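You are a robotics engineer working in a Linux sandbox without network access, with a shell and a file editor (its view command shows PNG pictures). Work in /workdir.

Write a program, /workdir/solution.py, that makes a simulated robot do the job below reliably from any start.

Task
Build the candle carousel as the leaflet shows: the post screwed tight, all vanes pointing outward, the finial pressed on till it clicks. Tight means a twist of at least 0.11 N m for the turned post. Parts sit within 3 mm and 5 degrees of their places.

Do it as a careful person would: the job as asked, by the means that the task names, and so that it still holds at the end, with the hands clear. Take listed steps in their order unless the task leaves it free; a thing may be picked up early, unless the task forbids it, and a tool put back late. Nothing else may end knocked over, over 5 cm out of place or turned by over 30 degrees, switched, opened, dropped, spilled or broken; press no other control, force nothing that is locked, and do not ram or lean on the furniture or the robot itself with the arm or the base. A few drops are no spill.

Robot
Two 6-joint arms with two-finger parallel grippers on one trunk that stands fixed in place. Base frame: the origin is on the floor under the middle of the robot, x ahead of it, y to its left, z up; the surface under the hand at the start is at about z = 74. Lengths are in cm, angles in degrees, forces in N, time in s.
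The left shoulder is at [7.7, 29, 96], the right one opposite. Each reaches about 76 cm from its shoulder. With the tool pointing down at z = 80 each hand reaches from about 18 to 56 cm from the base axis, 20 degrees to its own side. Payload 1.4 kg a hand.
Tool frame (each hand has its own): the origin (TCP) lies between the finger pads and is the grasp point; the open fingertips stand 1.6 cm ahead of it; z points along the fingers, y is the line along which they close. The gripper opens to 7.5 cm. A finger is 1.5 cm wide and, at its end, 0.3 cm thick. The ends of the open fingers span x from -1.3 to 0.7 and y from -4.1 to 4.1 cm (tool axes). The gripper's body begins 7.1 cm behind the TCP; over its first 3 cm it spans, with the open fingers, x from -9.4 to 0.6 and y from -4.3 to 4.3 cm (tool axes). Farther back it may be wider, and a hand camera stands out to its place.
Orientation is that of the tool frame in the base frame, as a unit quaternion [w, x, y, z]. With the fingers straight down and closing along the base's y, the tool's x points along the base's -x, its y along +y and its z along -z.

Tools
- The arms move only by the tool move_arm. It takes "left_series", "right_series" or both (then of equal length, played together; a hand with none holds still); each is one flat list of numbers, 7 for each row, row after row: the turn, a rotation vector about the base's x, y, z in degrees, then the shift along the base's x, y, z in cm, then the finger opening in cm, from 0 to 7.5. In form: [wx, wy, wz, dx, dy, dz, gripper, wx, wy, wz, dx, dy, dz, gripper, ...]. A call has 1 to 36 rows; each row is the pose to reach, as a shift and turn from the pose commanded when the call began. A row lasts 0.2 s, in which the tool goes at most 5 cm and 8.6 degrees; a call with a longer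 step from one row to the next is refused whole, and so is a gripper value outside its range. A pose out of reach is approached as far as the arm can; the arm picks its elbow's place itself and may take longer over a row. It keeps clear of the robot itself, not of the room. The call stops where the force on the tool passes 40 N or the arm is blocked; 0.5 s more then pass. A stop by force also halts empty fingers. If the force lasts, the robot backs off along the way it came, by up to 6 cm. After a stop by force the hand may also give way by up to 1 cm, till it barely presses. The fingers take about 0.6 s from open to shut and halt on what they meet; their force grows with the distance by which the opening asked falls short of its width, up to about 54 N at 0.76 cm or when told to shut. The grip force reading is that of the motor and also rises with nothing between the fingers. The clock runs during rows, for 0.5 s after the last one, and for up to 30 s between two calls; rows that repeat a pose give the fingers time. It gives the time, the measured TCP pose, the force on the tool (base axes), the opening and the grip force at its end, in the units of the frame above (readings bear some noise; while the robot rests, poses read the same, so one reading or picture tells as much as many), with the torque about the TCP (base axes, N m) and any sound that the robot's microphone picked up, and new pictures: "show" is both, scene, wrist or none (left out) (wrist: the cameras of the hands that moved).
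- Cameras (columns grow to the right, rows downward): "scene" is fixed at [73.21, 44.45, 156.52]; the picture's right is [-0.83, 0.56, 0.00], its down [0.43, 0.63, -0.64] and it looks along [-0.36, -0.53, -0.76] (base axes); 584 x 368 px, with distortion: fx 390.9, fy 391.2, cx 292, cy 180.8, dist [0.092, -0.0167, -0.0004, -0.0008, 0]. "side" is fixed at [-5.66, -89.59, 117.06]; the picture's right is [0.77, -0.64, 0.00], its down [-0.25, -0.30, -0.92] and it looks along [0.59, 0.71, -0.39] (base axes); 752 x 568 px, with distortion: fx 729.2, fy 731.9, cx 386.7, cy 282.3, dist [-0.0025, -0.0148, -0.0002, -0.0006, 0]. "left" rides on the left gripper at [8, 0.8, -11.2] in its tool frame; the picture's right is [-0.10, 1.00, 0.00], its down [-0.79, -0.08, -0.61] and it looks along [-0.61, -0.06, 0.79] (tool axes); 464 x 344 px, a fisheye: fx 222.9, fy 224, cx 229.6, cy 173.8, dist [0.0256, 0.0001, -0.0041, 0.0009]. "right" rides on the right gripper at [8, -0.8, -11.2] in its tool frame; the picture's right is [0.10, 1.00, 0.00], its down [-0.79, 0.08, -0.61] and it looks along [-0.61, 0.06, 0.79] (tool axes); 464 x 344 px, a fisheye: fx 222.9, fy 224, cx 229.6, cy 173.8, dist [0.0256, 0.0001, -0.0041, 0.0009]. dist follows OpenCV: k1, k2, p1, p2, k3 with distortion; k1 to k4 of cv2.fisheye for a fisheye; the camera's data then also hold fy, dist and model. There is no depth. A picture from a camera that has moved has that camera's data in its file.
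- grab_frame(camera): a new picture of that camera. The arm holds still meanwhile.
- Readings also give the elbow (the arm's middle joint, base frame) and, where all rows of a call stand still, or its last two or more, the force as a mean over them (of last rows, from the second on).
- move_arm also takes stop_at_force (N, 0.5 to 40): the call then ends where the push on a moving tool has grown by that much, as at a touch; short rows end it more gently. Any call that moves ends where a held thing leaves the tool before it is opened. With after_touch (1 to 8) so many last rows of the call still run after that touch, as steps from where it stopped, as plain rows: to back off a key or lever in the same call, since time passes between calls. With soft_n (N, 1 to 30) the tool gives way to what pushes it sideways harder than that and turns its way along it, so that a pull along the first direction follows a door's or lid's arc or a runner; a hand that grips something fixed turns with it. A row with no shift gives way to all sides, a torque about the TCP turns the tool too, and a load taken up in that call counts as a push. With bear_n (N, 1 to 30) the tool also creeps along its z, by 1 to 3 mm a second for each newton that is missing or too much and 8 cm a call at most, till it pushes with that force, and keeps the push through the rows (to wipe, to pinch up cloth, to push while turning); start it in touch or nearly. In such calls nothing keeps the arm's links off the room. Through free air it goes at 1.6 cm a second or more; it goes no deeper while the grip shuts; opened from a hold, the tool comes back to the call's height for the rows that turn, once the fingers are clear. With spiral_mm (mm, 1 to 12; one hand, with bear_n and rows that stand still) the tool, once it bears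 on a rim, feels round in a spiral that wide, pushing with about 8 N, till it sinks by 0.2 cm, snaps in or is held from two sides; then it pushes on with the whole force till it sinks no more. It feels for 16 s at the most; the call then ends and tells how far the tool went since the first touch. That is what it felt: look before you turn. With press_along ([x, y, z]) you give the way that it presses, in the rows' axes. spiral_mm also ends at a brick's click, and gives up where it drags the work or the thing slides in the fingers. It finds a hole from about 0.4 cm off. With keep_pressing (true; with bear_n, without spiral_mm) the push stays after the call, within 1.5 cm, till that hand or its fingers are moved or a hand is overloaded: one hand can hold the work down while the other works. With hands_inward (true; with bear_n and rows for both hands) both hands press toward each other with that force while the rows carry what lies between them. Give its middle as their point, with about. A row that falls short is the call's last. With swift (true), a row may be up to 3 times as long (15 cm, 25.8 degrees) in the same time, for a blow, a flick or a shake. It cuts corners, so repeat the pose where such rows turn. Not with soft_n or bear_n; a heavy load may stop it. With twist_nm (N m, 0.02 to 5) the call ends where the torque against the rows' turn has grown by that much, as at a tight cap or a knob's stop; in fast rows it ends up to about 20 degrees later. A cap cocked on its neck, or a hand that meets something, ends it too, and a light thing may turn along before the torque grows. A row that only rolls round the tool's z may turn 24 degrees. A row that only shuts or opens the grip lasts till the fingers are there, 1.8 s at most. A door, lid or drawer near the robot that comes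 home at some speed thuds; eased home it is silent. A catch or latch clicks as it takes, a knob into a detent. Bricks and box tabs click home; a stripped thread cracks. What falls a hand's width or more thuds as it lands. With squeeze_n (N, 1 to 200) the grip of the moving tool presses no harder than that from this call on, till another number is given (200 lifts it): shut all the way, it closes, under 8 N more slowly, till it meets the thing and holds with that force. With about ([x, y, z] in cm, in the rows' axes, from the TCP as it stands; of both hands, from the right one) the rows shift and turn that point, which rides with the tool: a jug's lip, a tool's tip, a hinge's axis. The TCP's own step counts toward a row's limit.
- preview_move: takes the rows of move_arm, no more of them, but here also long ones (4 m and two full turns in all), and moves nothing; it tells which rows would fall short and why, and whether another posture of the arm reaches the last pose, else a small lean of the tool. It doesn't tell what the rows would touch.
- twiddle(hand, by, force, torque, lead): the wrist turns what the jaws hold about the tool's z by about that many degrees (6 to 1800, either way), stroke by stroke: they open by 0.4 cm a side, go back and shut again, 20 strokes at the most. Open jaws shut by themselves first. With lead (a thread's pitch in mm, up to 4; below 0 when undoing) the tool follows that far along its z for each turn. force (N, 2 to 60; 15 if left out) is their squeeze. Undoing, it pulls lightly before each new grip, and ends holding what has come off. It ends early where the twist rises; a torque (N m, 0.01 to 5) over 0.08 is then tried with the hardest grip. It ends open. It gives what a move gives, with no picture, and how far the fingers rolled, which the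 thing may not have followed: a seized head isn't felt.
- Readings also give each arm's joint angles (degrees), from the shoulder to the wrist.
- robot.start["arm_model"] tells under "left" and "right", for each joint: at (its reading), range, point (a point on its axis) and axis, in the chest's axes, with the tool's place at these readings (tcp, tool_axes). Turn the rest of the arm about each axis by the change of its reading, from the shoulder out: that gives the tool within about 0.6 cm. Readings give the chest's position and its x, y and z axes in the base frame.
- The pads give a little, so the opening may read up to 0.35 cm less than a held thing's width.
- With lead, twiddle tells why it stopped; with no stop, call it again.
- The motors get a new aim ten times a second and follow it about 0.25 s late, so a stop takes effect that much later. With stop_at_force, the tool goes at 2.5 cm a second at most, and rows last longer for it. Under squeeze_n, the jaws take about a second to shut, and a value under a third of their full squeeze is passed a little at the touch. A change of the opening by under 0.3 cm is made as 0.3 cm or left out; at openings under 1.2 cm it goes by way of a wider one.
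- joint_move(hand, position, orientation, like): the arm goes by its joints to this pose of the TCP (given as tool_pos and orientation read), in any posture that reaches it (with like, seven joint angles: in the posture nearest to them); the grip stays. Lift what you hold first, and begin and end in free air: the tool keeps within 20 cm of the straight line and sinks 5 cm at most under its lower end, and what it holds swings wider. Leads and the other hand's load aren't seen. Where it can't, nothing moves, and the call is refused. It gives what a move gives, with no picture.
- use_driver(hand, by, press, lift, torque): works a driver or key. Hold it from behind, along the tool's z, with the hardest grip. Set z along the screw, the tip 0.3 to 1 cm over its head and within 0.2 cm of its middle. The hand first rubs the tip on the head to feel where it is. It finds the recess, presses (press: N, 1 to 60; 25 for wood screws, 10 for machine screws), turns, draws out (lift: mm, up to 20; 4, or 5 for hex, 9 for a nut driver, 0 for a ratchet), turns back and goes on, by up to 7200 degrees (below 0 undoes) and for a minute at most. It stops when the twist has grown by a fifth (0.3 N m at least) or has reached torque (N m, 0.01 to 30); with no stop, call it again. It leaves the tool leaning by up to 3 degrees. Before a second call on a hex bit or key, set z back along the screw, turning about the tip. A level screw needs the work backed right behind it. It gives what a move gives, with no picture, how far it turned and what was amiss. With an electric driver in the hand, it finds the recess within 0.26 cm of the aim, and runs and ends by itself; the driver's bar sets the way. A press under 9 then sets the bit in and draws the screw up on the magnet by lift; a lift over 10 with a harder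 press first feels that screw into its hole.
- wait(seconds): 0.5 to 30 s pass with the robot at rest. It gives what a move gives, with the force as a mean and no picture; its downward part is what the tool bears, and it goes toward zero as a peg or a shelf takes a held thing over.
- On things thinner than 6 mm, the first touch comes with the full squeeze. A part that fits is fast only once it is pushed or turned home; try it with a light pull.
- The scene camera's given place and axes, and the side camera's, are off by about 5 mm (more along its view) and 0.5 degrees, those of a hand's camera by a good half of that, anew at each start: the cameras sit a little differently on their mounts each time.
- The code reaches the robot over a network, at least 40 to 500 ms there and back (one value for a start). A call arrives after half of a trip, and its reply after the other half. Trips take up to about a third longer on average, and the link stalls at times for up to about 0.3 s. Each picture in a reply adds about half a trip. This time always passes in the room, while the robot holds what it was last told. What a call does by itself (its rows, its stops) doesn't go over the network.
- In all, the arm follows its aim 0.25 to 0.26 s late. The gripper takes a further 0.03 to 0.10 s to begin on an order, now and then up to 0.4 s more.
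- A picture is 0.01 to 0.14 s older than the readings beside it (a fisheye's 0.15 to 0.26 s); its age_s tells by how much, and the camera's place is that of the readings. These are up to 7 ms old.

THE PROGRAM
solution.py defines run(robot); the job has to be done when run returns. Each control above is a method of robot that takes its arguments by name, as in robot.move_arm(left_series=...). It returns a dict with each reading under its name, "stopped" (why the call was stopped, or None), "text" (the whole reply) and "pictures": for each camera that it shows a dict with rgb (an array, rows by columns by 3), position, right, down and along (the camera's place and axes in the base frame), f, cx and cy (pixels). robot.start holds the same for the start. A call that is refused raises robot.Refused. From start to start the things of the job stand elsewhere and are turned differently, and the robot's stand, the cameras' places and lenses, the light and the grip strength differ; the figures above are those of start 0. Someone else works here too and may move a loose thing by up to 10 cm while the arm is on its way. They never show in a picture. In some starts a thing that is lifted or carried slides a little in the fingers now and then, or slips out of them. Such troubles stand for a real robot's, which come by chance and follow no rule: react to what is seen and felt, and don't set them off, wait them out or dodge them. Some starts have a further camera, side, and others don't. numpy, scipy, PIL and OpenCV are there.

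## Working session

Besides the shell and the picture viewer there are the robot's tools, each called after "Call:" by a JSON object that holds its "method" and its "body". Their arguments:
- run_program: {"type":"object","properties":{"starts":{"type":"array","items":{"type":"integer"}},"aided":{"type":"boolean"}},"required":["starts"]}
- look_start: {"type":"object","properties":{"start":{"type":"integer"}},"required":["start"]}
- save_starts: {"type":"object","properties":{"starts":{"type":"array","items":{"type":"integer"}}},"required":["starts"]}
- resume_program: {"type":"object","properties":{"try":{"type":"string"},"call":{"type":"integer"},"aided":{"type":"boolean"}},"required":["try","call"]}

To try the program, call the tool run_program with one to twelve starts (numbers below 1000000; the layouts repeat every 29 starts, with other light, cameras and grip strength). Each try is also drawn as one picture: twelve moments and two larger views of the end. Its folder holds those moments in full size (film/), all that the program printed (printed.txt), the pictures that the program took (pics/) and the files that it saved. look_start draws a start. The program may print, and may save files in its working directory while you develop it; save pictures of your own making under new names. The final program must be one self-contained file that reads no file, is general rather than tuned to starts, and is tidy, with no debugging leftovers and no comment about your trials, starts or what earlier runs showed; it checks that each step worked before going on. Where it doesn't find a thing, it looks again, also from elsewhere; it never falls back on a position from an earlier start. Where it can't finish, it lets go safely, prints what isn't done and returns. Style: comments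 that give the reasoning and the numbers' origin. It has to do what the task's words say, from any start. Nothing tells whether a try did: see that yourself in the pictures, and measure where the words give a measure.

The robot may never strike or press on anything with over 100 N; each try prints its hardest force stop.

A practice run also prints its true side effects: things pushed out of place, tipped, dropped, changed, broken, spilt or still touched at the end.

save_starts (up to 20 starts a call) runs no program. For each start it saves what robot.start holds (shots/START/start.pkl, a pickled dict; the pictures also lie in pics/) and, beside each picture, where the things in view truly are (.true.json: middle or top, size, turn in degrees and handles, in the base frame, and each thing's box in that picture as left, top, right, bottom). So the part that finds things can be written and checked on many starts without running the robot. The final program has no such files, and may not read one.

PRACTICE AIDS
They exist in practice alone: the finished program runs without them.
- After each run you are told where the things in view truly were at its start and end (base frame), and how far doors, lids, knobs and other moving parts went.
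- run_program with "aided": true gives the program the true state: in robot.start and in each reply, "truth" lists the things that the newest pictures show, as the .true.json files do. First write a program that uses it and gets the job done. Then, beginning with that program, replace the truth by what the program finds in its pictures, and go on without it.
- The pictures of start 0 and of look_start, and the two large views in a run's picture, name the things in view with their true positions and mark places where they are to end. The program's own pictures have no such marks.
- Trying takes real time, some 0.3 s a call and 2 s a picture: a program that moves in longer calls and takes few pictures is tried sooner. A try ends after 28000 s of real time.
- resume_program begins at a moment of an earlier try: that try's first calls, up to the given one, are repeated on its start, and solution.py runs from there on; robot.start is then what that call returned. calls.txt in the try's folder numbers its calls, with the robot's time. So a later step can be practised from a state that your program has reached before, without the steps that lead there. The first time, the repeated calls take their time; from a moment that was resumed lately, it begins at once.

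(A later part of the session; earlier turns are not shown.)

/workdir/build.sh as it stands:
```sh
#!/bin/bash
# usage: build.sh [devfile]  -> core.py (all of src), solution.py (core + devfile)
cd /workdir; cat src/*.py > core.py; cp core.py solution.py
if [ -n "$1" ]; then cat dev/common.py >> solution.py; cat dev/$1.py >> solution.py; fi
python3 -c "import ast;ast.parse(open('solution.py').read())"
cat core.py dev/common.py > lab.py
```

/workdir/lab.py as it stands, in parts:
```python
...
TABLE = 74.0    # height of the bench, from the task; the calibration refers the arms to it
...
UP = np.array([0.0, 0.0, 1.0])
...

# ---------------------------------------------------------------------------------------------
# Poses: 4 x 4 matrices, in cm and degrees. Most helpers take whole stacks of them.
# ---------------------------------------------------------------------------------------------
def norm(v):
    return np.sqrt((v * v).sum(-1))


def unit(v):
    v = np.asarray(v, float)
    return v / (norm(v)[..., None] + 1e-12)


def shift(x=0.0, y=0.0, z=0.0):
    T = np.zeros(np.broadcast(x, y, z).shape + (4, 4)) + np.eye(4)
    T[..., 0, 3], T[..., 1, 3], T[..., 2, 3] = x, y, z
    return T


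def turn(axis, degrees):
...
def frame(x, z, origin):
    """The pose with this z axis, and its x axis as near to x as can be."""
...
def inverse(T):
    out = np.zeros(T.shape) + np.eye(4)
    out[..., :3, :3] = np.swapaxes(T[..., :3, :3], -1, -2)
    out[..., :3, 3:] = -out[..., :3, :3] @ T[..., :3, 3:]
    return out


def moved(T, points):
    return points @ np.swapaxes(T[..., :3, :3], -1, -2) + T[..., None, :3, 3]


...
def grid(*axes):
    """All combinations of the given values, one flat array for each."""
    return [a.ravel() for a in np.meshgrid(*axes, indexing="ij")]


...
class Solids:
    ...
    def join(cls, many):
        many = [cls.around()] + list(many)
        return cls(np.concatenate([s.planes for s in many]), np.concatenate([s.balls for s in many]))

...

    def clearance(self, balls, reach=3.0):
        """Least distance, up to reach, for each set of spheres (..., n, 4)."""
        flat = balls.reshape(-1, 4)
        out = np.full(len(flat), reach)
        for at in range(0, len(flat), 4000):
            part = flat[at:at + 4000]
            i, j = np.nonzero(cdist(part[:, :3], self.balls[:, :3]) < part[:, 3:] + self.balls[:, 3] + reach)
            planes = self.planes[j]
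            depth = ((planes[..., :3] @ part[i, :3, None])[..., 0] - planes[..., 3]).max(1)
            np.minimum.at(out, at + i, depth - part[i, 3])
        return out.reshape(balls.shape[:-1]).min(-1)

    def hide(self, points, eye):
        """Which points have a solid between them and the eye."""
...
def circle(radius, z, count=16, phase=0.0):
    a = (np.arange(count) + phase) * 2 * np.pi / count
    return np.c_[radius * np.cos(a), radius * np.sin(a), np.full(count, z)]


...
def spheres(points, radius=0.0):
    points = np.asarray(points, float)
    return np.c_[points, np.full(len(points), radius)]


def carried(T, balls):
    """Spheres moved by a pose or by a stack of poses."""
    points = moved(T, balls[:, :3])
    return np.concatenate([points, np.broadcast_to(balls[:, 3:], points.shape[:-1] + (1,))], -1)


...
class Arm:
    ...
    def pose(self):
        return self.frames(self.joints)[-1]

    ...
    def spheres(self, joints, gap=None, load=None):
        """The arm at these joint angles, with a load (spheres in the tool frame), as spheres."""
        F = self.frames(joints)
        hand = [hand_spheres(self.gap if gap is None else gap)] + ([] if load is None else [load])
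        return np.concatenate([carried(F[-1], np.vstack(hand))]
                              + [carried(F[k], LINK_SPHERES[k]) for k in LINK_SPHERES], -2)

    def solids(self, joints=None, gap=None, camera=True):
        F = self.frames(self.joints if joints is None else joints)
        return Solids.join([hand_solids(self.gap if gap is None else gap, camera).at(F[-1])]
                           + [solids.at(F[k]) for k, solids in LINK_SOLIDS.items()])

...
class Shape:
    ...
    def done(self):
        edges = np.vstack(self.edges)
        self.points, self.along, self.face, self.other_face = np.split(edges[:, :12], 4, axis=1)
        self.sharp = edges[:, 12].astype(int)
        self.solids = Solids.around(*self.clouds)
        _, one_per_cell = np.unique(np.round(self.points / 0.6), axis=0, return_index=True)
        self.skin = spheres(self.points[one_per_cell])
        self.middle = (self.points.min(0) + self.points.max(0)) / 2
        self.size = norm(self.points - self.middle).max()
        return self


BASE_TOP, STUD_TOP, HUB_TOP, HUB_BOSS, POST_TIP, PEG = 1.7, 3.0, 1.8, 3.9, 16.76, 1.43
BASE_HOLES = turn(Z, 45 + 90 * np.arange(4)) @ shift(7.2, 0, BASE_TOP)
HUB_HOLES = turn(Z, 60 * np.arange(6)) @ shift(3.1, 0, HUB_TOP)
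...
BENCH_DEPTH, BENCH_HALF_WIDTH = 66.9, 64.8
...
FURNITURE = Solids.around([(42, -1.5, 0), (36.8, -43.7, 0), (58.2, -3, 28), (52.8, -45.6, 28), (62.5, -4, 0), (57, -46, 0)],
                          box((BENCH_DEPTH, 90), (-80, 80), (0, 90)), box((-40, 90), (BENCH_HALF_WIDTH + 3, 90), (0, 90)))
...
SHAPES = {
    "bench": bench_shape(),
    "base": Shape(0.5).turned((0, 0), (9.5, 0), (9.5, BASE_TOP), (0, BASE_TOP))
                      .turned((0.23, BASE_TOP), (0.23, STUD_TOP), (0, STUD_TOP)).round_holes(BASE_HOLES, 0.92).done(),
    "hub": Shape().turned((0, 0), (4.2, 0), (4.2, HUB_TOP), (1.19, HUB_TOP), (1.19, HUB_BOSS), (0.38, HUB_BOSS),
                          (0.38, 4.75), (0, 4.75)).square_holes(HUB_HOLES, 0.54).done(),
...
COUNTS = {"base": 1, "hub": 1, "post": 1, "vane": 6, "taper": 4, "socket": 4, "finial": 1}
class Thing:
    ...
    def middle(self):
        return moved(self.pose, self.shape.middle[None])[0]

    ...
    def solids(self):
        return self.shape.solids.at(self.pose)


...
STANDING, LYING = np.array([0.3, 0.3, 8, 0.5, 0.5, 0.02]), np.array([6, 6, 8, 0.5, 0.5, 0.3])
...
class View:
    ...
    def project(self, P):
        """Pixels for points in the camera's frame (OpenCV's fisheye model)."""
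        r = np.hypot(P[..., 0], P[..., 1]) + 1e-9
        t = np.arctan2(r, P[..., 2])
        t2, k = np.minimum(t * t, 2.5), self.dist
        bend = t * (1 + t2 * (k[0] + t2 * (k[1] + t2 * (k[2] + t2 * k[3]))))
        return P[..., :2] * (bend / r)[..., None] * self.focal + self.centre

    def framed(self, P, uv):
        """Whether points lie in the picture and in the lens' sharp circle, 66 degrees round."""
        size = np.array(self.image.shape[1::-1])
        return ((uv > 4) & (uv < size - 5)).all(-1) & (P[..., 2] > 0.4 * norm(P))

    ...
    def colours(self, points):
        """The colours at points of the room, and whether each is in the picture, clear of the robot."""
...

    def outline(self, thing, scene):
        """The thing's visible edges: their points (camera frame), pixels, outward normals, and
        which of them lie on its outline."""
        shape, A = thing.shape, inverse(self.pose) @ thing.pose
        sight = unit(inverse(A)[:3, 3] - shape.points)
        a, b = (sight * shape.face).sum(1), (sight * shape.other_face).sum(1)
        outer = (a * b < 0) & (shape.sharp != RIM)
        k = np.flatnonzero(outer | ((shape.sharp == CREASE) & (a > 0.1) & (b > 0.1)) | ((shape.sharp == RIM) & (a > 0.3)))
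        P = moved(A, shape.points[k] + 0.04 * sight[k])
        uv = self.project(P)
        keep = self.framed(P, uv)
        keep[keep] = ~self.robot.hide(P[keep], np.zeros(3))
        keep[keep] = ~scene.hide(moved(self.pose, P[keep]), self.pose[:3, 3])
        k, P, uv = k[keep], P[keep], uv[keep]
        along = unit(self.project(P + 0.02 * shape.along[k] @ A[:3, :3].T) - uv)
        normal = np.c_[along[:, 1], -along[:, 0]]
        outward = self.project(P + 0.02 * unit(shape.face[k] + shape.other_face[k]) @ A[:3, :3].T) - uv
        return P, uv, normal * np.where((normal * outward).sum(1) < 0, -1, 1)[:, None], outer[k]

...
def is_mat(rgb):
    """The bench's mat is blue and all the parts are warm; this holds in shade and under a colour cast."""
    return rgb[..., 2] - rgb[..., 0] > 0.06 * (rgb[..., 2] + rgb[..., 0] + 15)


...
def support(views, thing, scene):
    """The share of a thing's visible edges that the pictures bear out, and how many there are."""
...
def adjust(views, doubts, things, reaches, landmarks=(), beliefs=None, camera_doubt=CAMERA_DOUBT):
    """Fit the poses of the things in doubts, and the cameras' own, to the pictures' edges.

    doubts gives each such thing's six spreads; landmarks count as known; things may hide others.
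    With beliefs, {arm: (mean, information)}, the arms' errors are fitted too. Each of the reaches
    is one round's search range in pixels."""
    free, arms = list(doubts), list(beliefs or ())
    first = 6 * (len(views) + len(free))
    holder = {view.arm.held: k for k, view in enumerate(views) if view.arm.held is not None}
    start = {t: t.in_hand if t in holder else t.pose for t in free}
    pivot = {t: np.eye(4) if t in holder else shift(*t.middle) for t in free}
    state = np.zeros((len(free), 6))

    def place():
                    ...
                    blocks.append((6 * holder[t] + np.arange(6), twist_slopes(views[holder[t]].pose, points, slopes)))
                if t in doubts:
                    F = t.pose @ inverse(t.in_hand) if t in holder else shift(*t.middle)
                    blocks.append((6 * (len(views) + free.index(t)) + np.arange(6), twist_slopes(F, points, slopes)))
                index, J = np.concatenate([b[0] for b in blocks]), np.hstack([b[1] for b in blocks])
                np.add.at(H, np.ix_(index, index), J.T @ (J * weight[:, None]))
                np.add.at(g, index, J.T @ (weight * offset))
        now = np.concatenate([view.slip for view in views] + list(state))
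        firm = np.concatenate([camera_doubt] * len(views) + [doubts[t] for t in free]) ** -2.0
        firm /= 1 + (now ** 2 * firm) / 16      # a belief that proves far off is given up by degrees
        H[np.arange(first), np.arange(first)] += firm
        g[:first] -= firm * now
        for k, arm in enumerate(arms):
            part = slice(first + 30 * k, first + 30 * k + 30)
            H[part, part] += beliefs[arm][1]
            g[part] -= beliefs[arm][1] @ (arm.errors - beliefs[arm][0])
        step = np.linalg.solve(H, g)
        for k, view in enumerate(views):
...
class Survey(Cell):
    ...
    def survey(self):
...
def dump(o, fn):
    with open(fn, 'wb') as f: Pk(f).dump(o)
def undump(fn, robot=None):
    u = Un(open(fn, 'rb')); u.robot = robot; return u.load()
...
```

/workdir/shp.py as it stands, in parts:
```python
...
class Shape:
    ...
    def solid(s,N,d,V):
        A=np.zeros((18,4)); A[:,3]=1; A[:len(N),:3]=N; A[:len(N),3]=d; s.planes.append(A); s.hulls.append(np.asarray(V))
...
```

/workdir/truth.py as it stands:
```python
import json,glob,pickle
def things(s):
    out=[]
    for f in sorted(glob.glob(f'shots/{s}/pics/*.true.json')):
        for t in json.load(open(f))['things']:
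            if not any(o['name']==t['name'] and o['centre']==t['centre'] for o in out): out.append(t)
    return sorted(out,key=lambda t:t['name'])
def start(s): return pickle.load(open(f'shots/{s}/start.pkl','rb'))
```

Call:
{"method": "run_program", "body": {"starts": [0,1,3,4,5,8], "aided": true}}

```text
start 0: the program ran to its end; ended at 110 s after 46 calls; force stops 0; side effects: none; picture: runs/013_start0/film.png
truly, at the start (base frame, cm): round carousel base middle [52.4, -12.8, 75.5], turned -4.0 degrees; brass candle socket middle [62.7, 5.5, 75.6], turned 167.0 degrees; small red taper middle [45.4, 28.8, 78.0], turned -90.0 degrees; brass candle socket middle [30.1, -2.5, 75.6], turned 57.0 degrees; small red taper middle [45.4, 21.6, 78.0], turned -90.0 degrees; brass candle socket middle [40.7, 13.4, 75.6], turned -101.0 degrees; small red taper middle [45.4, 14.4, 78.0], turned -90.0 degrees; brass candle socket middle [30.1, -10.2, 75.6], turned 79.0 degrees; small red taper middle [45.4, 7.2, 78.0], turned -90.0 degrees; vane hub middle [53.3, -29.1, 76.4], turned -92.0 degrees; wooden vane middle [34.6, -17.0, 75.3], turned 81.0 degrees; wooden vane middle [33.6, -53.1, 75.8], turned -33.0 degrees; wooden vane middle [45.7, -45.8, 75.3], turned 100.0 degrees; wooden vane middle [29.6, -32.0, 75.3], turned -76.0 degrees; wooden vane middle [58.4, -42.2, 75.3], turned -62.0 degrees; wooden vane middle [54.3, -58.1, 75.3], turned 164.0 degrees
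truly, at the end (base frame, cm): round carousel base middle [52.4, -12.8, 75.5], turned -4.0 degrees; brass candle socket middle [62.7, 5.5, 75.6], turned 167.0 degrees; small red taper middle [45.4, 28.8, 78.0], turned -90.0 degrees; brass candle socket middle [30.1, -2.5, 75.6], turned 57.0 degrees; small red taper middle [45.4, 21.6, 78.0], turned -90.0 degrees; brass candle socket middle [40.7, 13.4, 75.6], turned -101.0 degrees; small red taper middle [45.4, 14.4, 78.0], turned -90.0 degrees; brass candle socket middle [30.1, -10.2, 75.6], turned 79.0 degrees; small red taper middle [45.4, 7.2, 78.0], turned -90.0 degrees; vane hub middle [53.3, -29.1, 76.4], turned -92.0 degrees; wooden vane middle [34.6, -17.0, 75.3], turned 81.0 degrees; wooden vane middle [33.6, -53.1, 75.8], turned -33.0 degrees; wooden vane middle [45.7, -45.8, 75.3], turned 100.0 degrees; wooden vane middle [29.6, -32.0, 75.3], turned -76.0 degrees; wooden vane middle [58.4, -42.2, 75.3], turned -62.0 degrees; wooden vane middle [54.3, -58.1, 75.3], turned 164.0 degrees
[0.87 0.83] [ 25.87 -10.92] 22
t 74 4 46

start 1: the program ran to its end; ended at 127 s after 47 calls; force stops 0; side effects: none; picture: runs/013_start1/film.png
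truly, at the start (base frame, cm): round carousel base middle [64.1, 10.9, 75.5], turned 4.0 degrees; brass candle socket middle [47.0, 9.3, 75.6], turned -148.0 degrees; small red taper middle [40.4, 38.8, 78.0], turned -90.0 degrees; brass candle socket middle [27.6, 21.8, 75.7], turned 67.0 degrees; small red taper middle [40.4, 31.6, 78.0], turned -90.0 degrees; brass candle socket middle [47.8, 19.3, 75.6], turned 163.0 degrees; small red taper middle [40.4, 24.4, 78.0], turned -90.0 degrees; brass candle socket middle [54.1, 26.4, 75.6], turned 6.0 degrees; small red taper middle [40.4, 17.2, 78.0], turned -90.0 degrees; vane hub middle [53.4, -20.6, 76.4], turned -45.0 degrees; wooden vane middle [47.6, -1.0, 75.3], turned 105.0 degrees; wooden vane middle [35.2, -21.7, 76.4], turned 0.0 degrees; wooden vane middle [26.3, -23.5, 75.3], turned -66.0 degrees; wooden vane middle [26.5, -7.0, 75.3], turned 82.0 degrees; wooden vane middle [40.8, -48.1, 75.3], turned 26.0 degrees; wooden vane middle [41.8, -37.7, 75.3], turned 149.0 degrees
truly, at the end (base frame, cm): round carousel base middle [64.1, 10.9, 75.5], turned 4.0 degrees; brass candle socket middle [47.0, 9.3, 75.6], turned -148.0 degrees; small red taper middle [40.4, 38.8, 78.0], turned -90.0 degrees; brass candle socket middle [27.6, 21.8, 75.7], turned 67.0 degrees; small red taper middle [40.4, 31.6, 78.0], turned -90.0 degrees; brass candle socket middle [47.8, 19.3, 75.6], turned 163.0 degrees; small red taper middle [40.4, 24.4, 78.0], turned -90.0 degrees; brass candle socket middle [54.1, 26.4, 75.6], turned 6.0 degrees; small red taper middle [40.4, 17.2, 78.0], turned -90.0 degrees; vane hub middle [53.4, -20.6, 76.4], turned -45.0 degrees; wooden vane middle [47.6, -1.0, 75.3], turned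 105.0 degrees; wooden vane middle [35.2, -21.7, 76.4], turned 0.0 degrees; wooden vane middle [26.3, -23.5, 75.3], turned -66.0 degrees; wooden vane middle [26.5, -7.0, 75.3], turned 82.0 degrees; wooden vane middle [40.8, -48.1, 75.3], turned 26.0 degrees; wooden vane middle [41.8, -37.7, 75.3], turned 149.0 degrees
[0.86 0.78] [21.13 -1.02] 22
t 81 4 47

start 3: the program ran to its end; ended at 113 s after 46 calls; force stops 0; side effects: none; picture: runs/013_start3/film.png
truly, at the start (base frame, cm): round carousel base middle [52.6, -2.8, 75.5], turned -88.0 degrees; brass candle socket middle [61.5, 11.3, 75.6], turned -140.0 degrees; small red taper middle [50.4, 38.8, 78.0], turned -90.0 degrees; brass candle socket middle [63.2, 21.9, 75.6], turned -67.0 degrees; small red taper middle [50.4, 31.6, 78.0], turned -90.0 degrees; brass candle socket middle [37.1, 13.9, 75.6], turned -48.0 degrees; small red taper middle [50.4, 24.4, 78.0], turned -90.0 degrees; brass candle socket middle [32.3, 26.4, 75.6], turned 110.0 degrees; small red taper middle [50.4, 17.2, 78.0], turned -90.0 degrees; vane hub middle [52.9, -20.5, 76.4], turned -113.0 degrees; wooden vane middle [35.5, 2.5, 75.3], turned 4.0 degrees; wooden vane middle [59.7, -41.7, 75.3], turned 3.0 degrees; wooden vane middle [50.8, -35.1, 75.3], turned -166.0 degrees; wooden vane middle [33.7, -30.9, 75.3], turned -51.0 degrees; wooden vane middle [44.6, -57.9, 75.3], turned -150.0 degrees; wooden vane middle [45.2, -42.5, 76.4], turned 0.0 degrees
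truly, at the end (base frame, cm): round carousel base middle [52.6, -2.8, 75.5], turned -88.0 degrees; brass candle socket middle [61.5, 11.3, 75.6], turned -140.0 degrees; small red taper middle [50.4, 38.8, 78.0], turned -90.0 degrees; brass candle socket middle [63.2, 21.9, 75.6], turned -67.0 degrees; small red taper middle [50.4, 31.6, 78.0], turned -90.0 degrees; brass candle socket middle [37.1, 13.9, 75.6], turned -48.0 degrees; small red taper middle [50.4, 24.4, 78.0], turned -90.0 degrees; brass candle socket middle [32.3, 26.4, 75.6], turned 110.0 degrees; small red taper middle [50.4, 17.2, 78.0], turned -90.0 degrees; vane hub middle [52.9, -20.5, 76.4], turned -113.0 degrees; wooden vane middle [35.5, 2.5, 75.3], turned 4.0 degrees; wooden vane middle [59.7, -41.7, 75.3], turned 3.0 degrees; wooden vane middle [50.8, -35.1, 75.3], turned -166.0 degrees; wooden vane middle [33.7, -30.9, 75.3], turned -51.0 degrees; wooden vane middle [44.6, -57.9, 75.3], turned -150.0 degrees; wooden vane middle [45.2, -42.5, 76.4], turned 0.0 degrees
[0.89 0.85] [30.52  0.05] 22
t 75 4 46

start 4: the program ran to its end; ended at 136 s after 47 calls; force stops 0; side effects: none; picture: runs/013_start4/film.png
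truly, at the start (base frame, cm): round carousel base middle [54.3, 4.8, 75.5], turned 24.0 degrees; brass candle socket middle [37.6, 23.3, 75.7], turned 11.0 degrees; small red taper middle [50.4, 43.8, 78.0], turned -90.0 degrees; brass candle socket middle [34.8, 50.2, 75.6], turned -40.0 degrees; small red taper middle [50.4, 36.6, 78.0], turned -90.0 degrees; brass candle socket middle [70.0, 40.4, 75.6], turned -117.0 degrees; small red taper middle [50.4, 29.4, 78.0], turned -90.0 degrees; brass candle socket middle [71.1, 19.8, 75.6], turned -78.0 degrees; small red taper middle [50.4, 22.2, 78.0], turned -90.0 degrees; vane hub middle [59.0, -16.3, 76.4], turned -81.0 degrees; wooden vane middle [45.2, -11.5, 76.4], turned 0.0 degrees; wooden vane middle [34.5, -12.9, 75.3], turned 103.0 degrees; wooden vane middle [34.7, 5.8, 75.3], turned 31.0 degrees; wooden vane middle [43.3, -44.5, 75.3], turned -30.0 degrees; wooden vane middle [58.5, -38.1, 75.3], turned -48.0 degrees; wooden vane middle [34.3, -26.0, 75.3], turned 86.0 degrees
truly, at the end (base frame, cm): round carousel base middle [54.3, 4.8, 75.5], turned 24.0 degrees; brass candle socket middle [37.6, 23.3, 75.7], turned 11.0 degrees; small red taper middle [50.4, 43.8, 78.0], turned -90.0 degrees; brass candle socket middle [34.8, 50.2, 75.6], turned -40.0 degrees; small red taper middle [50.4, 36.6, 78.0], turned -90.0 degrees; brass candle socket middle [70.0, 40.4, 75.6], turned -117.0 degrees; small red taper middle [50.4, 29.4, 78.0], turned -90.0 degrees; brass candle socket middle [71.1, 19.8, 75.6], turned -78.0 degrees; small red taper middle [50.4, 22.2, 78.0], turned -90.0 degrees; vane hub middle [59.0, -16.3, 76.4], turned -81.0 degrees; wooden vane middle [45.2, -11.5, 76.4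], turned 0.0 degrees; wooden vane middle [34.5, -12.9, 75.3], turned 103.0 degrees; wooden vane middle [34.7, 5.8, 75.3], turned 31.0 degrees; wooden vane middle [43.3, -44.5, 75.3], turned -30.0 degrees; wooden vane middle [58.5, -38.1, 75.3], turned -48.0 degrees; wooden vane middle [34.3, -26.0, 75.3], turned 86.0 degrees
[0.86 0.82] [30.28  4.25] 22
t 86 4 47

start 5: the program ran to its end; ended at 115 s after 46 calls; force stops 0; side effects: none; picture: runs/013_start5/film.png
truly, at the start (base frame, cm): round carousel base middle [42.8, -12.8, 75.5], turned -89.0 degrees; brass candle socket middle [47.8, 0.7, 75.6], turned 93.0 degrees; small red taper middle [50.4, 28.8, 78.0], turned -90.0 degrees; brass candle socket middle [49.1, 37.3, 75.6], turned 27.0 degrees; small red taper middle [50.4, 21.6, 78.0], turned -90.0 degrees; brass candle socket middle [57.6, -4.6, 75.6], turned 90.0 degrees; small red taper middle [50.4, 14.4, 78.0], turned -90.0 degrees; brass candle socket middle [34.9, 8.7, 75.6], turned 36.0 degrees; small red taper middle [50.4, 7.2, 78.0], turned -90.0 degrees; vane hub middle [60.8, 4.5, 76.4], turned -19.0 degrees; wooden vane middle [34.4, -45.7, 75.3], turned -155.0 degrees; wooden vane middle [45.2, -31.7, 76.4], turned 0.0 degrees; wooden vane middle [45.2, -36.9, 76.4], turned 0.0 degrees; wooden vane middle [65.3, -17.0, 75.3], turned -12.0 degrees; wooden vane middle [70.7, -35.6, 75.3], turned -83.0 degrees; wooden vane middle [51.0, -54.7, 75.3], turned -79.0 degrees
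truly, at the end (base frame, cm): round carousel base middle [42.8, -12.8, 75.5], turned -89.0 degrees; brass candle socket middle [47.8, 0.7, 75.6], turned 93.0 degrees; small red taper middle [50.4, 28.8, 78.0], turned -90.0 degrees; brass candle socket middle [49.1, 37.3, 75.6], turned 27.0 degrees; small red taper middle [50.4, 21.6, 78.0], turned -90.0 degrees; brass candle socket middle [57.6, -4.6, 75.6], turned 90.0 degrees; small red taper middle [50.4, 14.4, 78.0], turned -90.0 degrees; brass candle socket middle [34.9, 8.7, 75.6], turned 36.0 degrees; small red taper middle [50.4, 7.2, 78.0], turned -90.0 degrees; vane hub middle [60.8, 4.5, 76.4], turned -19.0 degrees; wooden vane middle [34.4, -45.7, 75.3], turned -155.0 degrees; wooden vane middle [45.2, -31.7, 76.4], turned 0.0 degrees; wooden vane middle [45.2, -36.9, 76.4], turned 0.0 degrees; wooden vane middle [65.3, -17.0, 75.3], turned -12.0 degrees; wooden vane middle [70.7, -35.6, 75.3], turned -83.0 degrees; wooden vane middle [51.0, -54.7, 75.3], turned -79.0 degrees
[0.87 0.86] [ 30.78 -10.62] 22
t 75 4 46

start 8: the program ran to its end; ended at 117 s after 46 calls; force stops 0; side effects: none; picture: runs/013_start8/film.png
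truly, at the start (base frame, cm): round carousel base middle [66.9, 26.3, 75.5], turned -5.0 degrees; brass candle socket middle [40.4, 14.7, 75.6], turned 141.0 degrees; small red taper middle [50.4, 43.8, 78.0], turned -90.0 degrees; brass candle socket middle [37.6, 37.5, 75.7], turned -100.0 degrees; small red taper middle [50.4, 36.6, 78.0], turned -90.0 degrees; brass candle socket middle [35.2, 45.3, 75.6], turned 138.0 degrees; small red taper middle [50.4, 29.4, 78.0], turned -90.0 degrees; brass candle socket middle [68.3, 41.1, 75.6], turned -54.0 degrees; small red taper middle [50.4, 22.2, 78.0], turned -90.0 degrees; vane hub middle [55.0, 1.5, 76.4], turned -171.0 degrees; wooden vane middle [41.5, 0.9, 75.3], turned -22.0 degrees; wooden vane middle [61.2, -14.0, 75.3], turned 160.0 degrees; wooden vane middle [45.2, -21.9, 76.4], turned 0.0 degrees; wooden vane middle [35.3, -27.4, 75.3], turned -66.0 degrees; wooden vane middle [55.3, -32.8, 75.3], turned -126.0 degrees; wooden vane middle [35.1, -15.5, 75.3], turned -134.0 degrees
truly, at the end (base frame, cm): round carousel base middle [66.9, 26.3, 75.5], turned -5.0 degrees; brass candle socket middle [40.4, 14.7, 75.6], turned 141.0 degrees; small red taper middle [50.4, 43.8, 78.0], turned -90.0 degrees; brass candle socket middle [37.6, 37.5, 75.7], turned -100.0 degrees; small red taper middle [50.4, 36.6, 78.0], turned -90.0 degrees; brass candle socket middle [35.2, 45.3, 75.6], turned 138.0 degrees; small red taper middle [50.4, 29.4, 78.0], turned -90.0 degrees; brass candle socket middle [68.3, 41.1, 75.6], turned -54.0 degrees; small red taper middle [50.4, 22.2, 78.0], turned -90.0 degrees; vane hub middle [55.0, 1.5, 76.4], turned -171.0 degrees; wooden vane middle [41.5, 0.9, 75.3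], turned -22.0 degrees; wooden vane middle [61.2, -14.0, 75.3], turned 160.0 degrees; wooden vane middle [45.2, -21.9, 76.4], turned 0.0 degrees; wooden vane middle [35.3, -27.4, 75.3], turned -66.0 degrees; wooden vane middle [55.3, -32.8, 75.3], turned -126.0 degrees; wooden vane middle [35.1, -15.5, 75.3], turned -134.0 degrees
[0.87 0.84] [31.26  4.22] 22
t 78 4 46
```

```bash
cd /workdir && python3 - <<'E'
s=open('src/50_vision.py').read()
# cameras may be held fixed
s=s.replace("""    With beliefs, {arm: (mean, information)}, the arms' errors are fitted too. Each of the reaches
    is one round's search range in pixels.\"\"\"""","""    With beliefs, {arm: (mean, information)}, the arms' errors are fitted too; with no camera_doubt
    the cameras stay as they are. Each of the reaches is one round's search range in pixels.\"\"\"""")
s=s.replace("""        firm = np.concatenate([camera_doubt] * len(views) + [doubts[t] for t in free]) ** -2.0
""","""        if camera_doubt is None:
            now[:6 * len(views)] = 0
        spreads = [np.full(6, 1e-5) if camera_doubt is None else camera_doubt] * len(views)
        firm = np.concatenate(spreads + [doubts[t] for t in free]) ** -2.0
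""")
s=s.replace("""    def outline(self, thing, scene):""","""    def open_mat(self):
        \"\"\"For each pixel, how many pixels off the nearest one is that doesn't show the mat.\"\"\"
        mat = is_mat(self.image.astype(np.float32)).astype(np.uint8)
        mat = cv2.morphologyEx(mat, cv2.MORPH_CLOSE, np.ones((2, 2), np.uint8))
        across, down = np.radians(grid(np.arange(-70, 71, 1.5), np.arange(-54, 55, 1.5)))
        off = np.hypot(across, down)
        rays = 150 * np.c_[np.sinc(off / np.pi) * across, np.sinc(off / np.pi) * down, np.cos(off)]
        for u, v in self.project(rays[self.robot.hide(rays, np.zeros(3))]):    # black plastic can look blue
            cv2.circle(mat, (int(u), int(v)), 9, 0, -1)
        return cv2.distanceTransform(mat, cv2.DIST_L2, 3)

    def outline(self, thing, scene):""")
open('src/50_vision.py','w').write(s)

s=open('src/40_shapes.py').read()
s=s.replace("""        self.size = norm(self.points - self.middle).max()
        return self
""","""        self.size = norm(self.points - self.middle).max()
        halo = self.points + 0.8 * unit(self.face + self.other_face)
        self.halo = spread(halo[self.solids.clearance(spheres(halo)[:, None]) > 0.55], 50)
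        self.marks = spread(self.points, 40)
        return self
""")
open('src/40_shapes.py','w').write(s)

s=open('src/10_geometry.py').read()
s=s.replace("""# ---------------------------------------------------------------------------------------------
# Convex solids.""","""def spread(points, count):
    \"\"\"So many of the points, each as far as can be from those before it.\"\"\"
    chosen, far = [], norm(points - points.mean(0))
    for k in range(count):
        chosen.append(points[np.argmax(far)])
        far = np.minimum(far if k else np.inf, norm(points - chosen[-1]))
    return np.array(chosen)


# ---------------------------------------------------------------------------------------------
# Convex solids.""")
open('src/10_geometry.py','w').write(s)
E
cat > src/55_search.py <<'E'


# ---------------------------------------------------------------------------------------------
# Finding loose parts: carve away all that shows mat, then try the shapes in what is left.
# ---------------------------------------------------------------------------------------------

def attitudes(kind):
    """The ways in which a part may lie, lean or stand, so dense that an end is under 1 cm off."""
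    if kind == "base":
        return np.eye(4)[None]
    if kind == "vane":
        yaw, pitch, roll = grid(np.arange(0, 360, 10), np.arange(-38, 33, 10), np.arange(-82, 270, 20))
        return turn(Z, yaw) @ turn(Y, pitch) @ turn(X, roll)
    yaw, tilt = grid(np.arange(0, 360, 5), np.arange(70, 111, 5)) if kind == "post" else grid(
        np.arange(0, 360, 15), np.arange(10, 171, 10))
    return np.concatenate([np.eye(4)[None], turn(Z, yaw) @ turn(Y, tilt)])


class Carving:
    """The layer over the bench in small cubes, each with how far at least it is from any thing."""
    STEP = 0.4

    def __init__(self, views, bench, low, high):
        self.views, self.bench = views, bench
        self.low = np.array([low[0], low[1], TABLE - 0.6])
        axes = [np.arange(a, b, self.STEP) for a, b in zip(self.low, (high[0], high[1], TABLE + 7.5))]
        self.size = np.array([len(a) for a in axes])
        # One picture may err, as at a glint, so the second largest distance counts.
        largest, self.far = np.zeros((2, self.size.prod()), np.float32)
        looks = np.zeros(len(largest), int)
        for view in views:
            distances = view.open_mat()
            undecided = np.flatnonzero(self.far < 0.9)
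            for k in np.array_split(undecided, 1 + len(undecided) // 100000):
                P = moved(inverse(view.pose), self.points(k))
                uv = view.project(P)
                seen = view.framed(P, uv)
                k, (u, v) = k[seen], np.rint(uv[seen]).astype(int).T
                far = np.maximum(distances[v, u] - 1.5, 0) * norm(P[seen]) / view.focal[0]
                self.far[k] = np.maximum(self.far[k], np.minimum(largest[k], far))
                largest[k] = np.maximum(largest[k], far)
                looks[k] += 1
        self.far = np.maximum(self.far, largest / 2)
        self.far.reshape(self.size)[..., 0] = 9     # under the bench top
        self.solid = np.exp(-(self.far / 0.3) ** 2)
        self.known = np.zeros(len(self.far), bool)
        # Seeds are cubes that stand against the mat in some picture, and that no known thing explains.
        self.seeds = np.flatnonzero((self.far < 0.1) & (looks >= 2))
        self.seeds = self.seeds[self.points(self.seeds)[:, 2] > TABLE + 0.3]
        self.grounds, self.odd = [], []
        for view in views:
            points, eye = self.points(self.seeds), view.pose[:3, 3]
            ground = eye + (points - eye) * ((eye[2] - TABLE - 0.05) / np.maximum(eye[2] - points[:, 2], 0.1))[:, None]
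            x, y, _ = moved(inverse(bench.pose), ground).T
            odd = (x > 0.5) & (x < BENCH_DEPTH - 8) & (np.abs(y) < BENCH_HALF_WIDTH - 1.5)
            odd[odd] = view.colours(ground[odd])[1]
            self.grounds.append(ground)
            self.odd.append(odd)
        self.explain(Solids.join([bench.solids(), FURNITURE.at(bench.pose).grown(1.5)]))

    def points(self, index):
        return self.low + self.STEP * np.stack(np.unravel_index(index, self.size), -1)

    def index(self, points):
        cell = np.rint((points - self.low) / self.STEP).astype(int)
        return np.ravel_multi_index(np.moveaxis(cell, -1, 0), self.size, mode="clip")

    def explain(self, solids):
        """Take note of something that is known to be there."""
        full = np.flatnonzero(self.far < 0.5)
        self.known[full[solids.clearance(spheres(self.points(full))[:, None]) < -0.1]] = True
        for view, ground, odd in zip(self.views, self.grounds, self.odd):
            odd[odd] = ~solids.grown(0.35).hide(ground[odd], view.pose[:3, 3])

    def unexplained(self, least=2):
        return self.points(self.seeds[np.sum(self.odd, 0) >= least])

    def guesses(self, kind, count, least=2):
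        """The likeliest poses of such a part: its skin in what is left, its halo in what is gone."""
        shape, poses = SHAPES[kind], attitudes(kind)
        poses = poses @ shift(*-shape.middle)
        marks, halo = moved(poses, shape.marks), moved(poses, shape.halo)
        seeds = self.unexplained(least)
        if kind == "base":      # its middle is hidden from no side
            seeds = self.points(self.seeds)
        fits = np.where(self.known, 0, self.solid)
        found = []
        for at in range(0, len(poses), 100):
            lift = seeds[:, 2] - TABLE + marks[at:at + 100, :, 2].min(1)[:, None]
            i, j = np.nonzero((lift > -0.35) & (lift < (0.3 if kind in ("base", "hub") else 2.4)))
            i += at
            for mark in range(8):
                keep = self.far[self.index(seeds[j] + marks[i, mark])] < 0.7
                i, j = i[keep], j[keep]
            i, j = (a[::1 + len(i) // 20000] for a in (i, j))
            score = (fits[self.index(seeds[j, None] + marks[i])].mean(1)
                     - 0.6 * fits[self.index(seeds[j, None] + halo[i])].mean(1))
            best = np.argsort(-score)[:1000]
            found.append(np.c_[score[best], i[best], j[best]])
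        found = np.vstack(found)
        found = found[np.argsort(-found[:, 0])]
        places = seeds[found[:, 2].astype(int)]
        ends = places[:, None] + marks[found[:, 1].astype(int), :4]
        out, left = [], np.ones(len(found), bool)
        while left.any() and len(out) < count:
            k = np.argmax(left)
            out.append((found[k, 0], shift(*places[k]) @ poses[int(found[k, 1])]))
            left &= norm(places - places[k]) > 2
        return out
E
python3 - <<'E'
s=open('/workdir/src/10_geometry.py').read()
s=s.replace("""    def clearance(self, balls""","""    def grown(self, by):
        return Solids(self.planes + [0, 0, 0, by], self.balls + [0, 0, 0, 2 * by])

    def clearance(self, balls""")
open('/workdir/src/10_geometry.py','w').write(s)
E
./build.sh survey; cat > t10.py <<'E'
from lab import *
s=int(sys.argv[1]); c=undump(f'runs/013_start{s}/survey.pkl')
t0=time.time()
b=c.bench.pose[:2,3]
cv=Carving(c.views,c.bench,b+(-9,-64),b+(58,64)); print('carve',time.time()-t0,len(cv.seeds),len(cv.unexplained()))
S=cv.solid.reshape(cv.size)
im=np.zeros(S.shape[:2]+(3,),np.uint8)
im[...,2]=np.clip(S[...,2:].sum(2)*40,0,255)
u=np.rint((cv.unexplained()-cv.low)/cv.STEP).astype(int)
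np.add.at(im[...,1],(u[:,0],u[:,1]),25)
im=cv2.resize(im,None,fx=5,fy=5,interpolation=cv2.INTER_NEAREST)
for kind in ['base','hub','post','taper','socket','vane','finial']:
    t0=time.time(); g=cv.guesses(kind,COUNTS[kind]+3); print(kind,round(time.time()-t0,1))
    for sc,T in g:
        t=Thing(kind,T); print('  ',round(sc,2),t.middle,round(t.tilt))
cv2.imwrite('v/a.png',im[::-1,::-1,::-1])
E
python3 t10.py 1
```

```text
carve 9.410977125167847 310293 36804
base 0.0
   0.77 [64.53 10.58 75.4 ] 0
   0.67 [ 12.13 -24.62  75.4 ] 0
   0.67 [12.13 22.98 75.4 ] 0
   0.67 [12.13 30.98 75.4 ] 0
hub 0.5
   0.69 [ 53.73 -20.62  77.  ] 10
   0.61 [69.73  7.38 76.2 ] 0
   0.61 [68.53 14.18 76.2 ] 0
   0.61 [65.73  4.98 76.2 ] 0
post 1.3
   0.71 [26.93 12.98 75.4 ] 95
   0.64 [24.53 12.98 75.4 ] 95
   0.61 [22.13 12.98 75.4 ] 95
   0.6 [60.13 12.18 77.8 ] 75
taper 1.8
   0.73 [41.33 24.18 79.  ] 170
   0.72 [40.93 16.98 79.4 ] 10
   0.72 [40.93 38.98 79.4 ] 10
   0.71 [ 36.93 -21.82  77.4 ] 80
   0.71 [75.33 10.98 74.6 ] 90
   0.71 [ 43.33 -39.02  75.8 ] 100
   0.71 [41.33 31.78 79.4 ] 10
socket 2.8
   0.77 [54.53 26.18 75.8 ] 10
   0.76 [47.33  8.98 75.8 ] 10
   0.75 [48.13 18.98 75.8 ] 20
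   0.72 [ 40.53 -11.82  75.4 ] 130
   0.69 [47.33  0.98 75.8 ] 160
   0.65 [27.73 21.78 75.4 ] 10
   0.65 [ 43.33 -47.02  75.8 ] 130
vane 14.8
   0.77 [ 41.73 -48.22  75.4 ] 82
   0.75 [ 42.53 -38.22  75.4 ] 82
   0.73 [ 27.73 -23.42  75.8 ] 98
   0.72 [26.93 -7.02 75.8 ] 102
   0.7 [33.33 14.18 76.2 ] 78
   0.69 [31.73 12.58 75.8 ] 39
   0.69 [72.13  6.98 75.  ] 82
   0.69 [47.73 -1.42 75.4 ] 118
   0.68 [ 54.13 -20.62  75.  ] 82
finial 2.2
   0.78 [ 40.93 -11.42  75.  ] 100
   0.77 [ 26.13 -10.62  75.  ] 90
   0.76 [48.13 19.38 76.6 ] 30
   0.76 [47.33  8.58 75.4 ] 80
```

View /workdir/v/a.png

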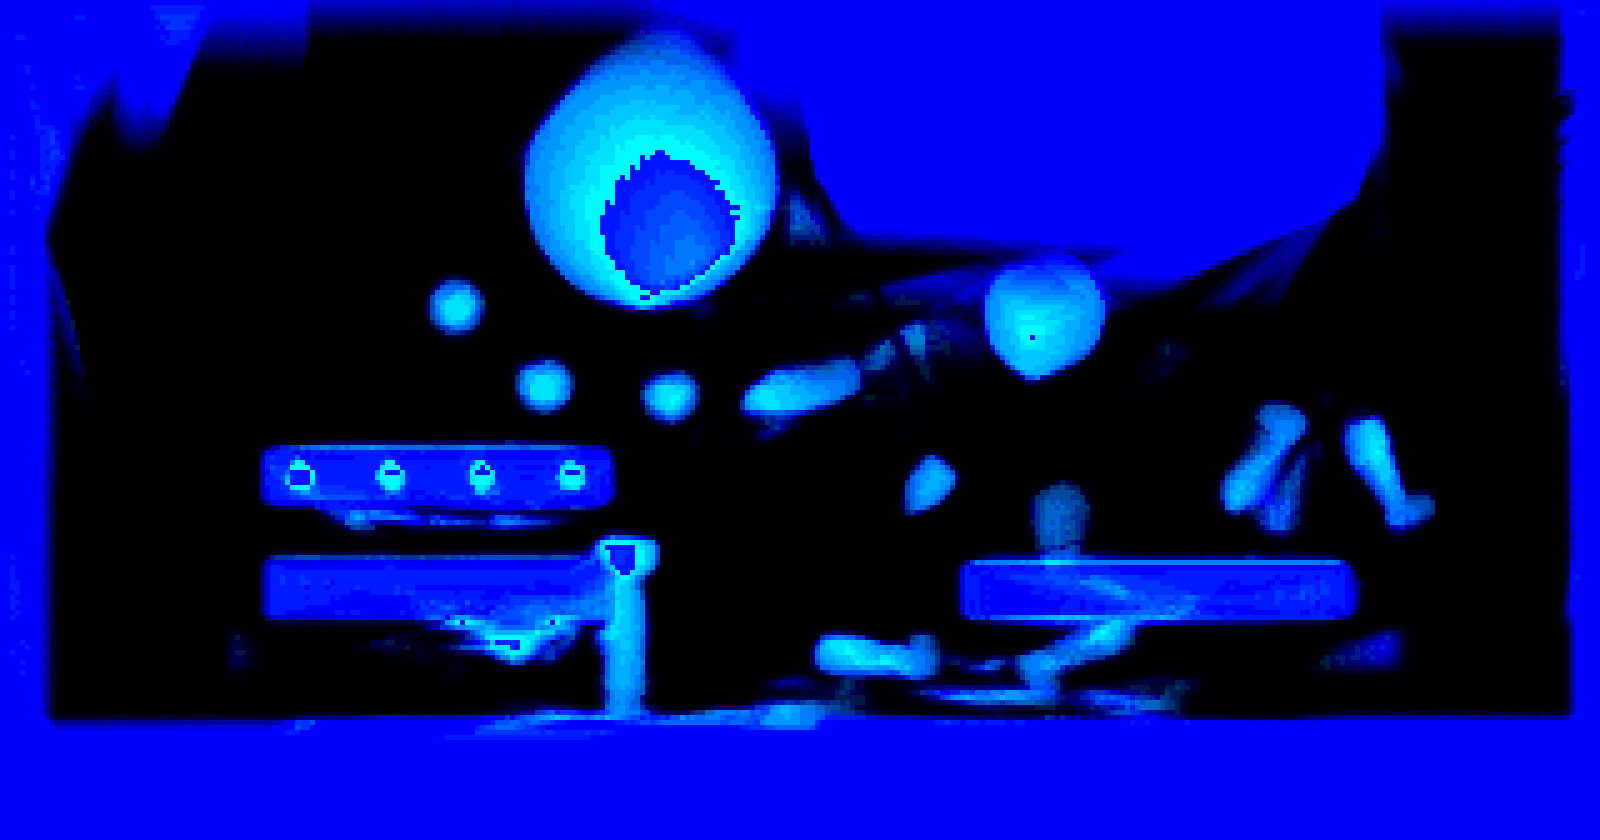

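```bash
cd /workdir && python3 - <<'E'
s=open('src/55_search.py').read()
s=s.replace("""        self.seeds = self.seeds[self.points(self.seeds)[:, 2] > TABLE + 0.3]
""","""        over = moved(inverse(bench.pose), self.points(self.seeds))
        self.seeds = self.seeds[(over[:, 0] > -1) & (np.abs(over[:, 1]) < BENCH_HALF_WIDTH - 1) & (over[:, 2] > 0.3)
                                & (FURNITURE.clearance(spheres(over)[:, None]) > 1)]
""")
s=s.replace("""        full = np.flatnonzero(self.far < 0.5)
        self.known[full[solids.clearance(spheres(self.points(full))[:, None]) < -0.1]] = True
""","""        self.known[self.seeds[solids.clearance(spheres(self.points(self.seeds))[:, None]) < -0.1]] = True
""")
s=s.replace("""        if kind == "base":      # its middle is hidden from no side
            seeds = self.points(self.seeds)
""","")
s=s.replace("""        ends = places[:, None] + marks[found[:, 1].astype(int), :4]
""","""        ends = places[:, None] + (marks[:, :6] if kind == "vane" else moved(poses, np.array([0 * UP, 2 * shape.middle])))[found[:, 1].astype(int)]
""")
s=s.replace("""            left &= norm(places - places[k]) > 2
        return out
""","""            left &= norm(ends - ends[k]).max(1) > 1.6
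        return out


def telling_views(views, thing, scene, count):
    \"\"\"Those views that see the thing largest and from the most different sides.\"\"\"
    points, tells = moved(thing.pose, thing.shape.marks[:12]), []
    for view in views:
        eye = view.pose[:3, 3]
        share = (view.colours(points)[1] & ~scene.hide(points, eye)).mean()
        ray = thing.middle - eye
        tells.append(share * (np.eye(3) - np.outer(unit(ray), unit(ray))) / norm(ray) ** 2)
    tells, known, chosen = np.array(tells), 1e-4 * np.eye(3), []
    for _ in range(count):
        k = np.argmax(np.linalg.det(known + tells))
        if tells[k].any():
            chosen.append(views[k])
        known, tells[k] = known + tells[k], 0
    return chosen


def turn_to_holes(views, thing):
    \"\"\"Turn a base or hub about its axis till its holes lie on the darkest spots.\"\"\"
    holes = BASE_HOLES if thing.kind == "base" else HUB_HOLES
    yaws = np.arange(0, 360 / len(holes), 2.0)
    points = (thing.pose @ turn(Z, yaws)[:, None] @ holes)[..., :3, 3]
    dark = np.zeros(len(yaws))
    for view in views:
        rgb, seen = view.colours(points.reshape(-1, 3))
        if seen.any():
            light = rgb[:, 0] / max(np.median(rgb[seen, 0]), 1)
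            dark += (seen * np.clip(1 - light, 0, 0.6)).reshape(len(yaws), -1).sum(1)
    thing.pose = thing.pose @ turn(Z, yaws[np.argmax(ndimage.uniform_filter1d(dark, 3, mode="wrap"))])


def settle(views, thing, others):
    \"\"\"Fit a guess to the pictures. Returns the share of its edges that they bear out.\"\"\"
    scene = Solids.join(t.solids() for t in others)
    views = telling_views(views, thing, scene, 6)
    if len(views) < 2:
        return 0.0
    things = others + [thing]
    adjust(views, {thing: 2 * LYING}, things, [8, 6, 4, 3], camera_doubt=None)
    if thing.kind in ("base", "hub", "socket") and thing.tilt < 4 and abs(thing.pose[2, 3] - TABLE) < 0.3:
        thing.pose = frame(thing.pose[:3, 0], UP, np.r_[thing.pose[:2, 3], TABLE])
        if thing.kind != "socket":
            turn_to_holes(views, thing)
        adjust(views, {thing: STANDING}, things, [4, 3, 2], camera_doubt=None)
    share, count = support(views, thing, Solids.join([scene, thing.solids()]))
    return share * min(1, count / 60)
""")
open('src/55_search.py','w').write(s)
E
./build.sh survey; cat > t10.py <<'E'
from lab import *
import truth
NAMES={'base':'base','hub':'hub','taper':'taper','socket':'socket','vane':'wooden vane'}
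for s in map(int,sys.argv[1:]):
    c=undump(f'runs/013_start{s}/survey.pkl')
    t0=time.time()
    b=c.bench.pose[:2,3]
    cv=Carving(c.views,c.bench,b+(-9,-64),b+(58,64)); print('carve',time.time()-t0,len(cv.seeds),len(cv.unexplained()))
    for kind in ['base','hub','post','taper','socket','finial','vane']:
        t0=time.time(); g=cv.guesses(kind,COUNTS[kind]*5+3); print(kind,round(time.time()-t0,1),end=': ')
        got=0
        for sc,T in g:
            t=Thing(kind,T)
            if any(o.solids().clearance(carried(t.pose,spheres(t.shape.marks))[:,None]).mean()<0.8 for o in c.parts): continue
            sh=settle(c.views,t,c.things())
            print(f'{sc:.2f}/{sh:.2f}@{t.middle[0]:.0f},{t.middle[1]:.0f},t{t.tilt:.0f}',end=' ')
            if sh>.6:
                c.parts.append(t); cv.explain(t.solids()); got+=1; print('*',end=' ')
                if got==COUNTS[kind]: break
        print(round(time.time()-t0,1))
    print(len(cv.unexplained()))
    dump(c,f'v/det{s}.pkl')
E
python3 t10.py 1 0
```

```text
carve 4.964906930923462 115708 36775
base 0.0: 0.77/0.73@65,11,t0 * 0.2
hub 0.1: 0.70/0.43@54,-21,t11 0.67/0.84@54,-21,t0 * 0.3
post 0.5: 0.71/0.76@27,13,t95 * 0.6
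taper 0.6: 0.75/0.61@41,39,t3 * 0.74/0.60@41,31,t177 0.73/0.56@41,17,t3 0.73/0.65@41,24,t179 * 0.72/0.67@41,31,t1 * 0.72/0.49@41,17,t172 0.71/0.34@36,-23,t77 0.71/0.33@43,-39,t117 0.70/0.42@48,-3,t67 0.70/0.36@44,-40,t113 0.70/0.44@42,-38,t74 0.69/0.43@40,-49,t115 0.69/0.20@27,-9,t112 0.69/0.47@42,-38,t109 0.69/0.34@26,-7,t99 0.69/0.36@40,-49,t88 0.69/0.54@41,17,t10 1.3
socket 0.7: 0.77/0.43@47,9,t17 0.76/0.39@48,19,t7 0.76/0.49@54,26,t13 0.75/0.37@55,26,t126 0.75/0.26@48,19,t133 0.74/0.26@48,19,t77 0.74/0.36@54,26,t90 0.74/0.30@48,9,t102 0.74/0.33@54,26,t131 0.74/0.33@47,9,t133 0.73/0.20@48,19,t135 0.73/0.29@47,9,t159 0.73/0.36@54,26,t57 0.72/0.32@48,19,t63 0.72/0.33@47,9,t125 0.72/0.29@48,19,t128 0.72/0.26@55,26,t122 0.72/0.32@54,26,t125 0.71/0.33@48,19,t106 0.71/0.18@41,-12,t126 0.71/0.28@41,-12,t85 0.70/0.26@47,9,t61 0.70/0.24@41,-11,t95 1.8
finial 0.7: 0.82/0.55@40,-11,t104 0.81/0.35@40,-12,t99 0.80/0.54@40,-11,t93 0.80/0.37@48,-4,t94 0.79/0.26@47,10,t80 0.79/0.39@40,-11,t68 0.78/0.28@41,-37,t82 0.78/0.35@40,-12,t48 1.0
vane 5.0: 0.82/0.87@41,-48,t83 * 0.78/0.88@27,-7,t83 * 0.78/0.81@42,-38,t82 * 0.76/0.67@47,-2,t97 * 0.76/0.71@27,-24,t82 * 0.70/0.23@35,-21,t107 0.68/0.30@33,-23,t81 0.67/0.73@36,-22,t177 * 5.6
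10254
carve 5.379327058792114 127065 35612
base 0.0: 0.80/0.89@53,-13,t0 * 0.2
hub 0.2: 0.69/0.84@54,-29,t0 * 0.3
post 0.5: 0.75/0.66@54,11,t95 * 0.6
taper 0.7: 0.75/0.39@55,-58,t102 0.73/0.31@59,-42,t94 0.73/0.44@56,-59,t72 0.73/0.40@57,-59,t108 0.73/0.58@46,29,t3 0.72/0.47@46,29,t177 0.71/0.45@46,-48,t89 0.71/0.51@46,-48,t108 0.71/0.34@59,-42,t79 0.70/0.44@54,-58,t66 0.70/0.42@58,-41,t70 0.70/0.36@35,-16,t79 0.70/0.40@56,-59,t72 0.70/0.35@56,-59,t100 0.70/0.42@46,-47,t93 0.70/0.32@34,-19,t97 0.69/0.42@46,7,t10 0.69/0.33@56,-5,t91 0.69/0.58@46,21,t178 0.69/0.47@46,-45,t72 0.69/0.42@57,-60,t103 0.69/0.28@34,-19,t86 0.69/0.39@54,-58,t70 1.6
socket 0.8: 0.76/0.39@30,-3,t123 0.76/0.68@30,-3,t0 * 0.76/0.68@63,5,t0 * 0.75/0.53@30,-10,t8 0.73/0.36@30,-11,t125 0.73/0.29@30,-10,t91 0.72/0.34@30,-10,t133 0.72/0.28@30,-43,t53 0.71/0.28@30,-43,t46 0.71/0.37@30,-10,t162 0.70/0.36@30,-10,t30 0.70/0.31@30,-10,t63 0.70/0.30@30,-10,t102 1.5
finial 0.8: 0.86/0.63@30,-42,t107 * 0.8
vane 5.8: 0.80/0.78@35,-17,t83 * 0.78/0.63@59,-42,t81 * 0.76/0.70@31,-32,t97 * 0.75/0.76@55,-58,t82 * 0.70/0.22@35,-44,t121 0.70/0.71@34,-53,t150 * 0.69/0.24@35,-43,t124 0.67/0.25@36,-36,t98 0.67/0.27@44,18,t158 0.67/0.30@35,-44,t129 0.66/0.15@35,-50,t84 0.66/0.25@40,13,t42 0.66/0.29@35,-48,t127 0.65/0.20@42,12,t80 0.65/0.22@35,-44,t119 0.65/0.28@54,-19,t169 0.65/0.22@35,-52,t58 0.65/0.25@36,-46,t88 0.65/0.27@35,-47,t128 0.65/0.23@36,-35,t98 0.65/0.29@35,-50,t140 6.9
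10893
```

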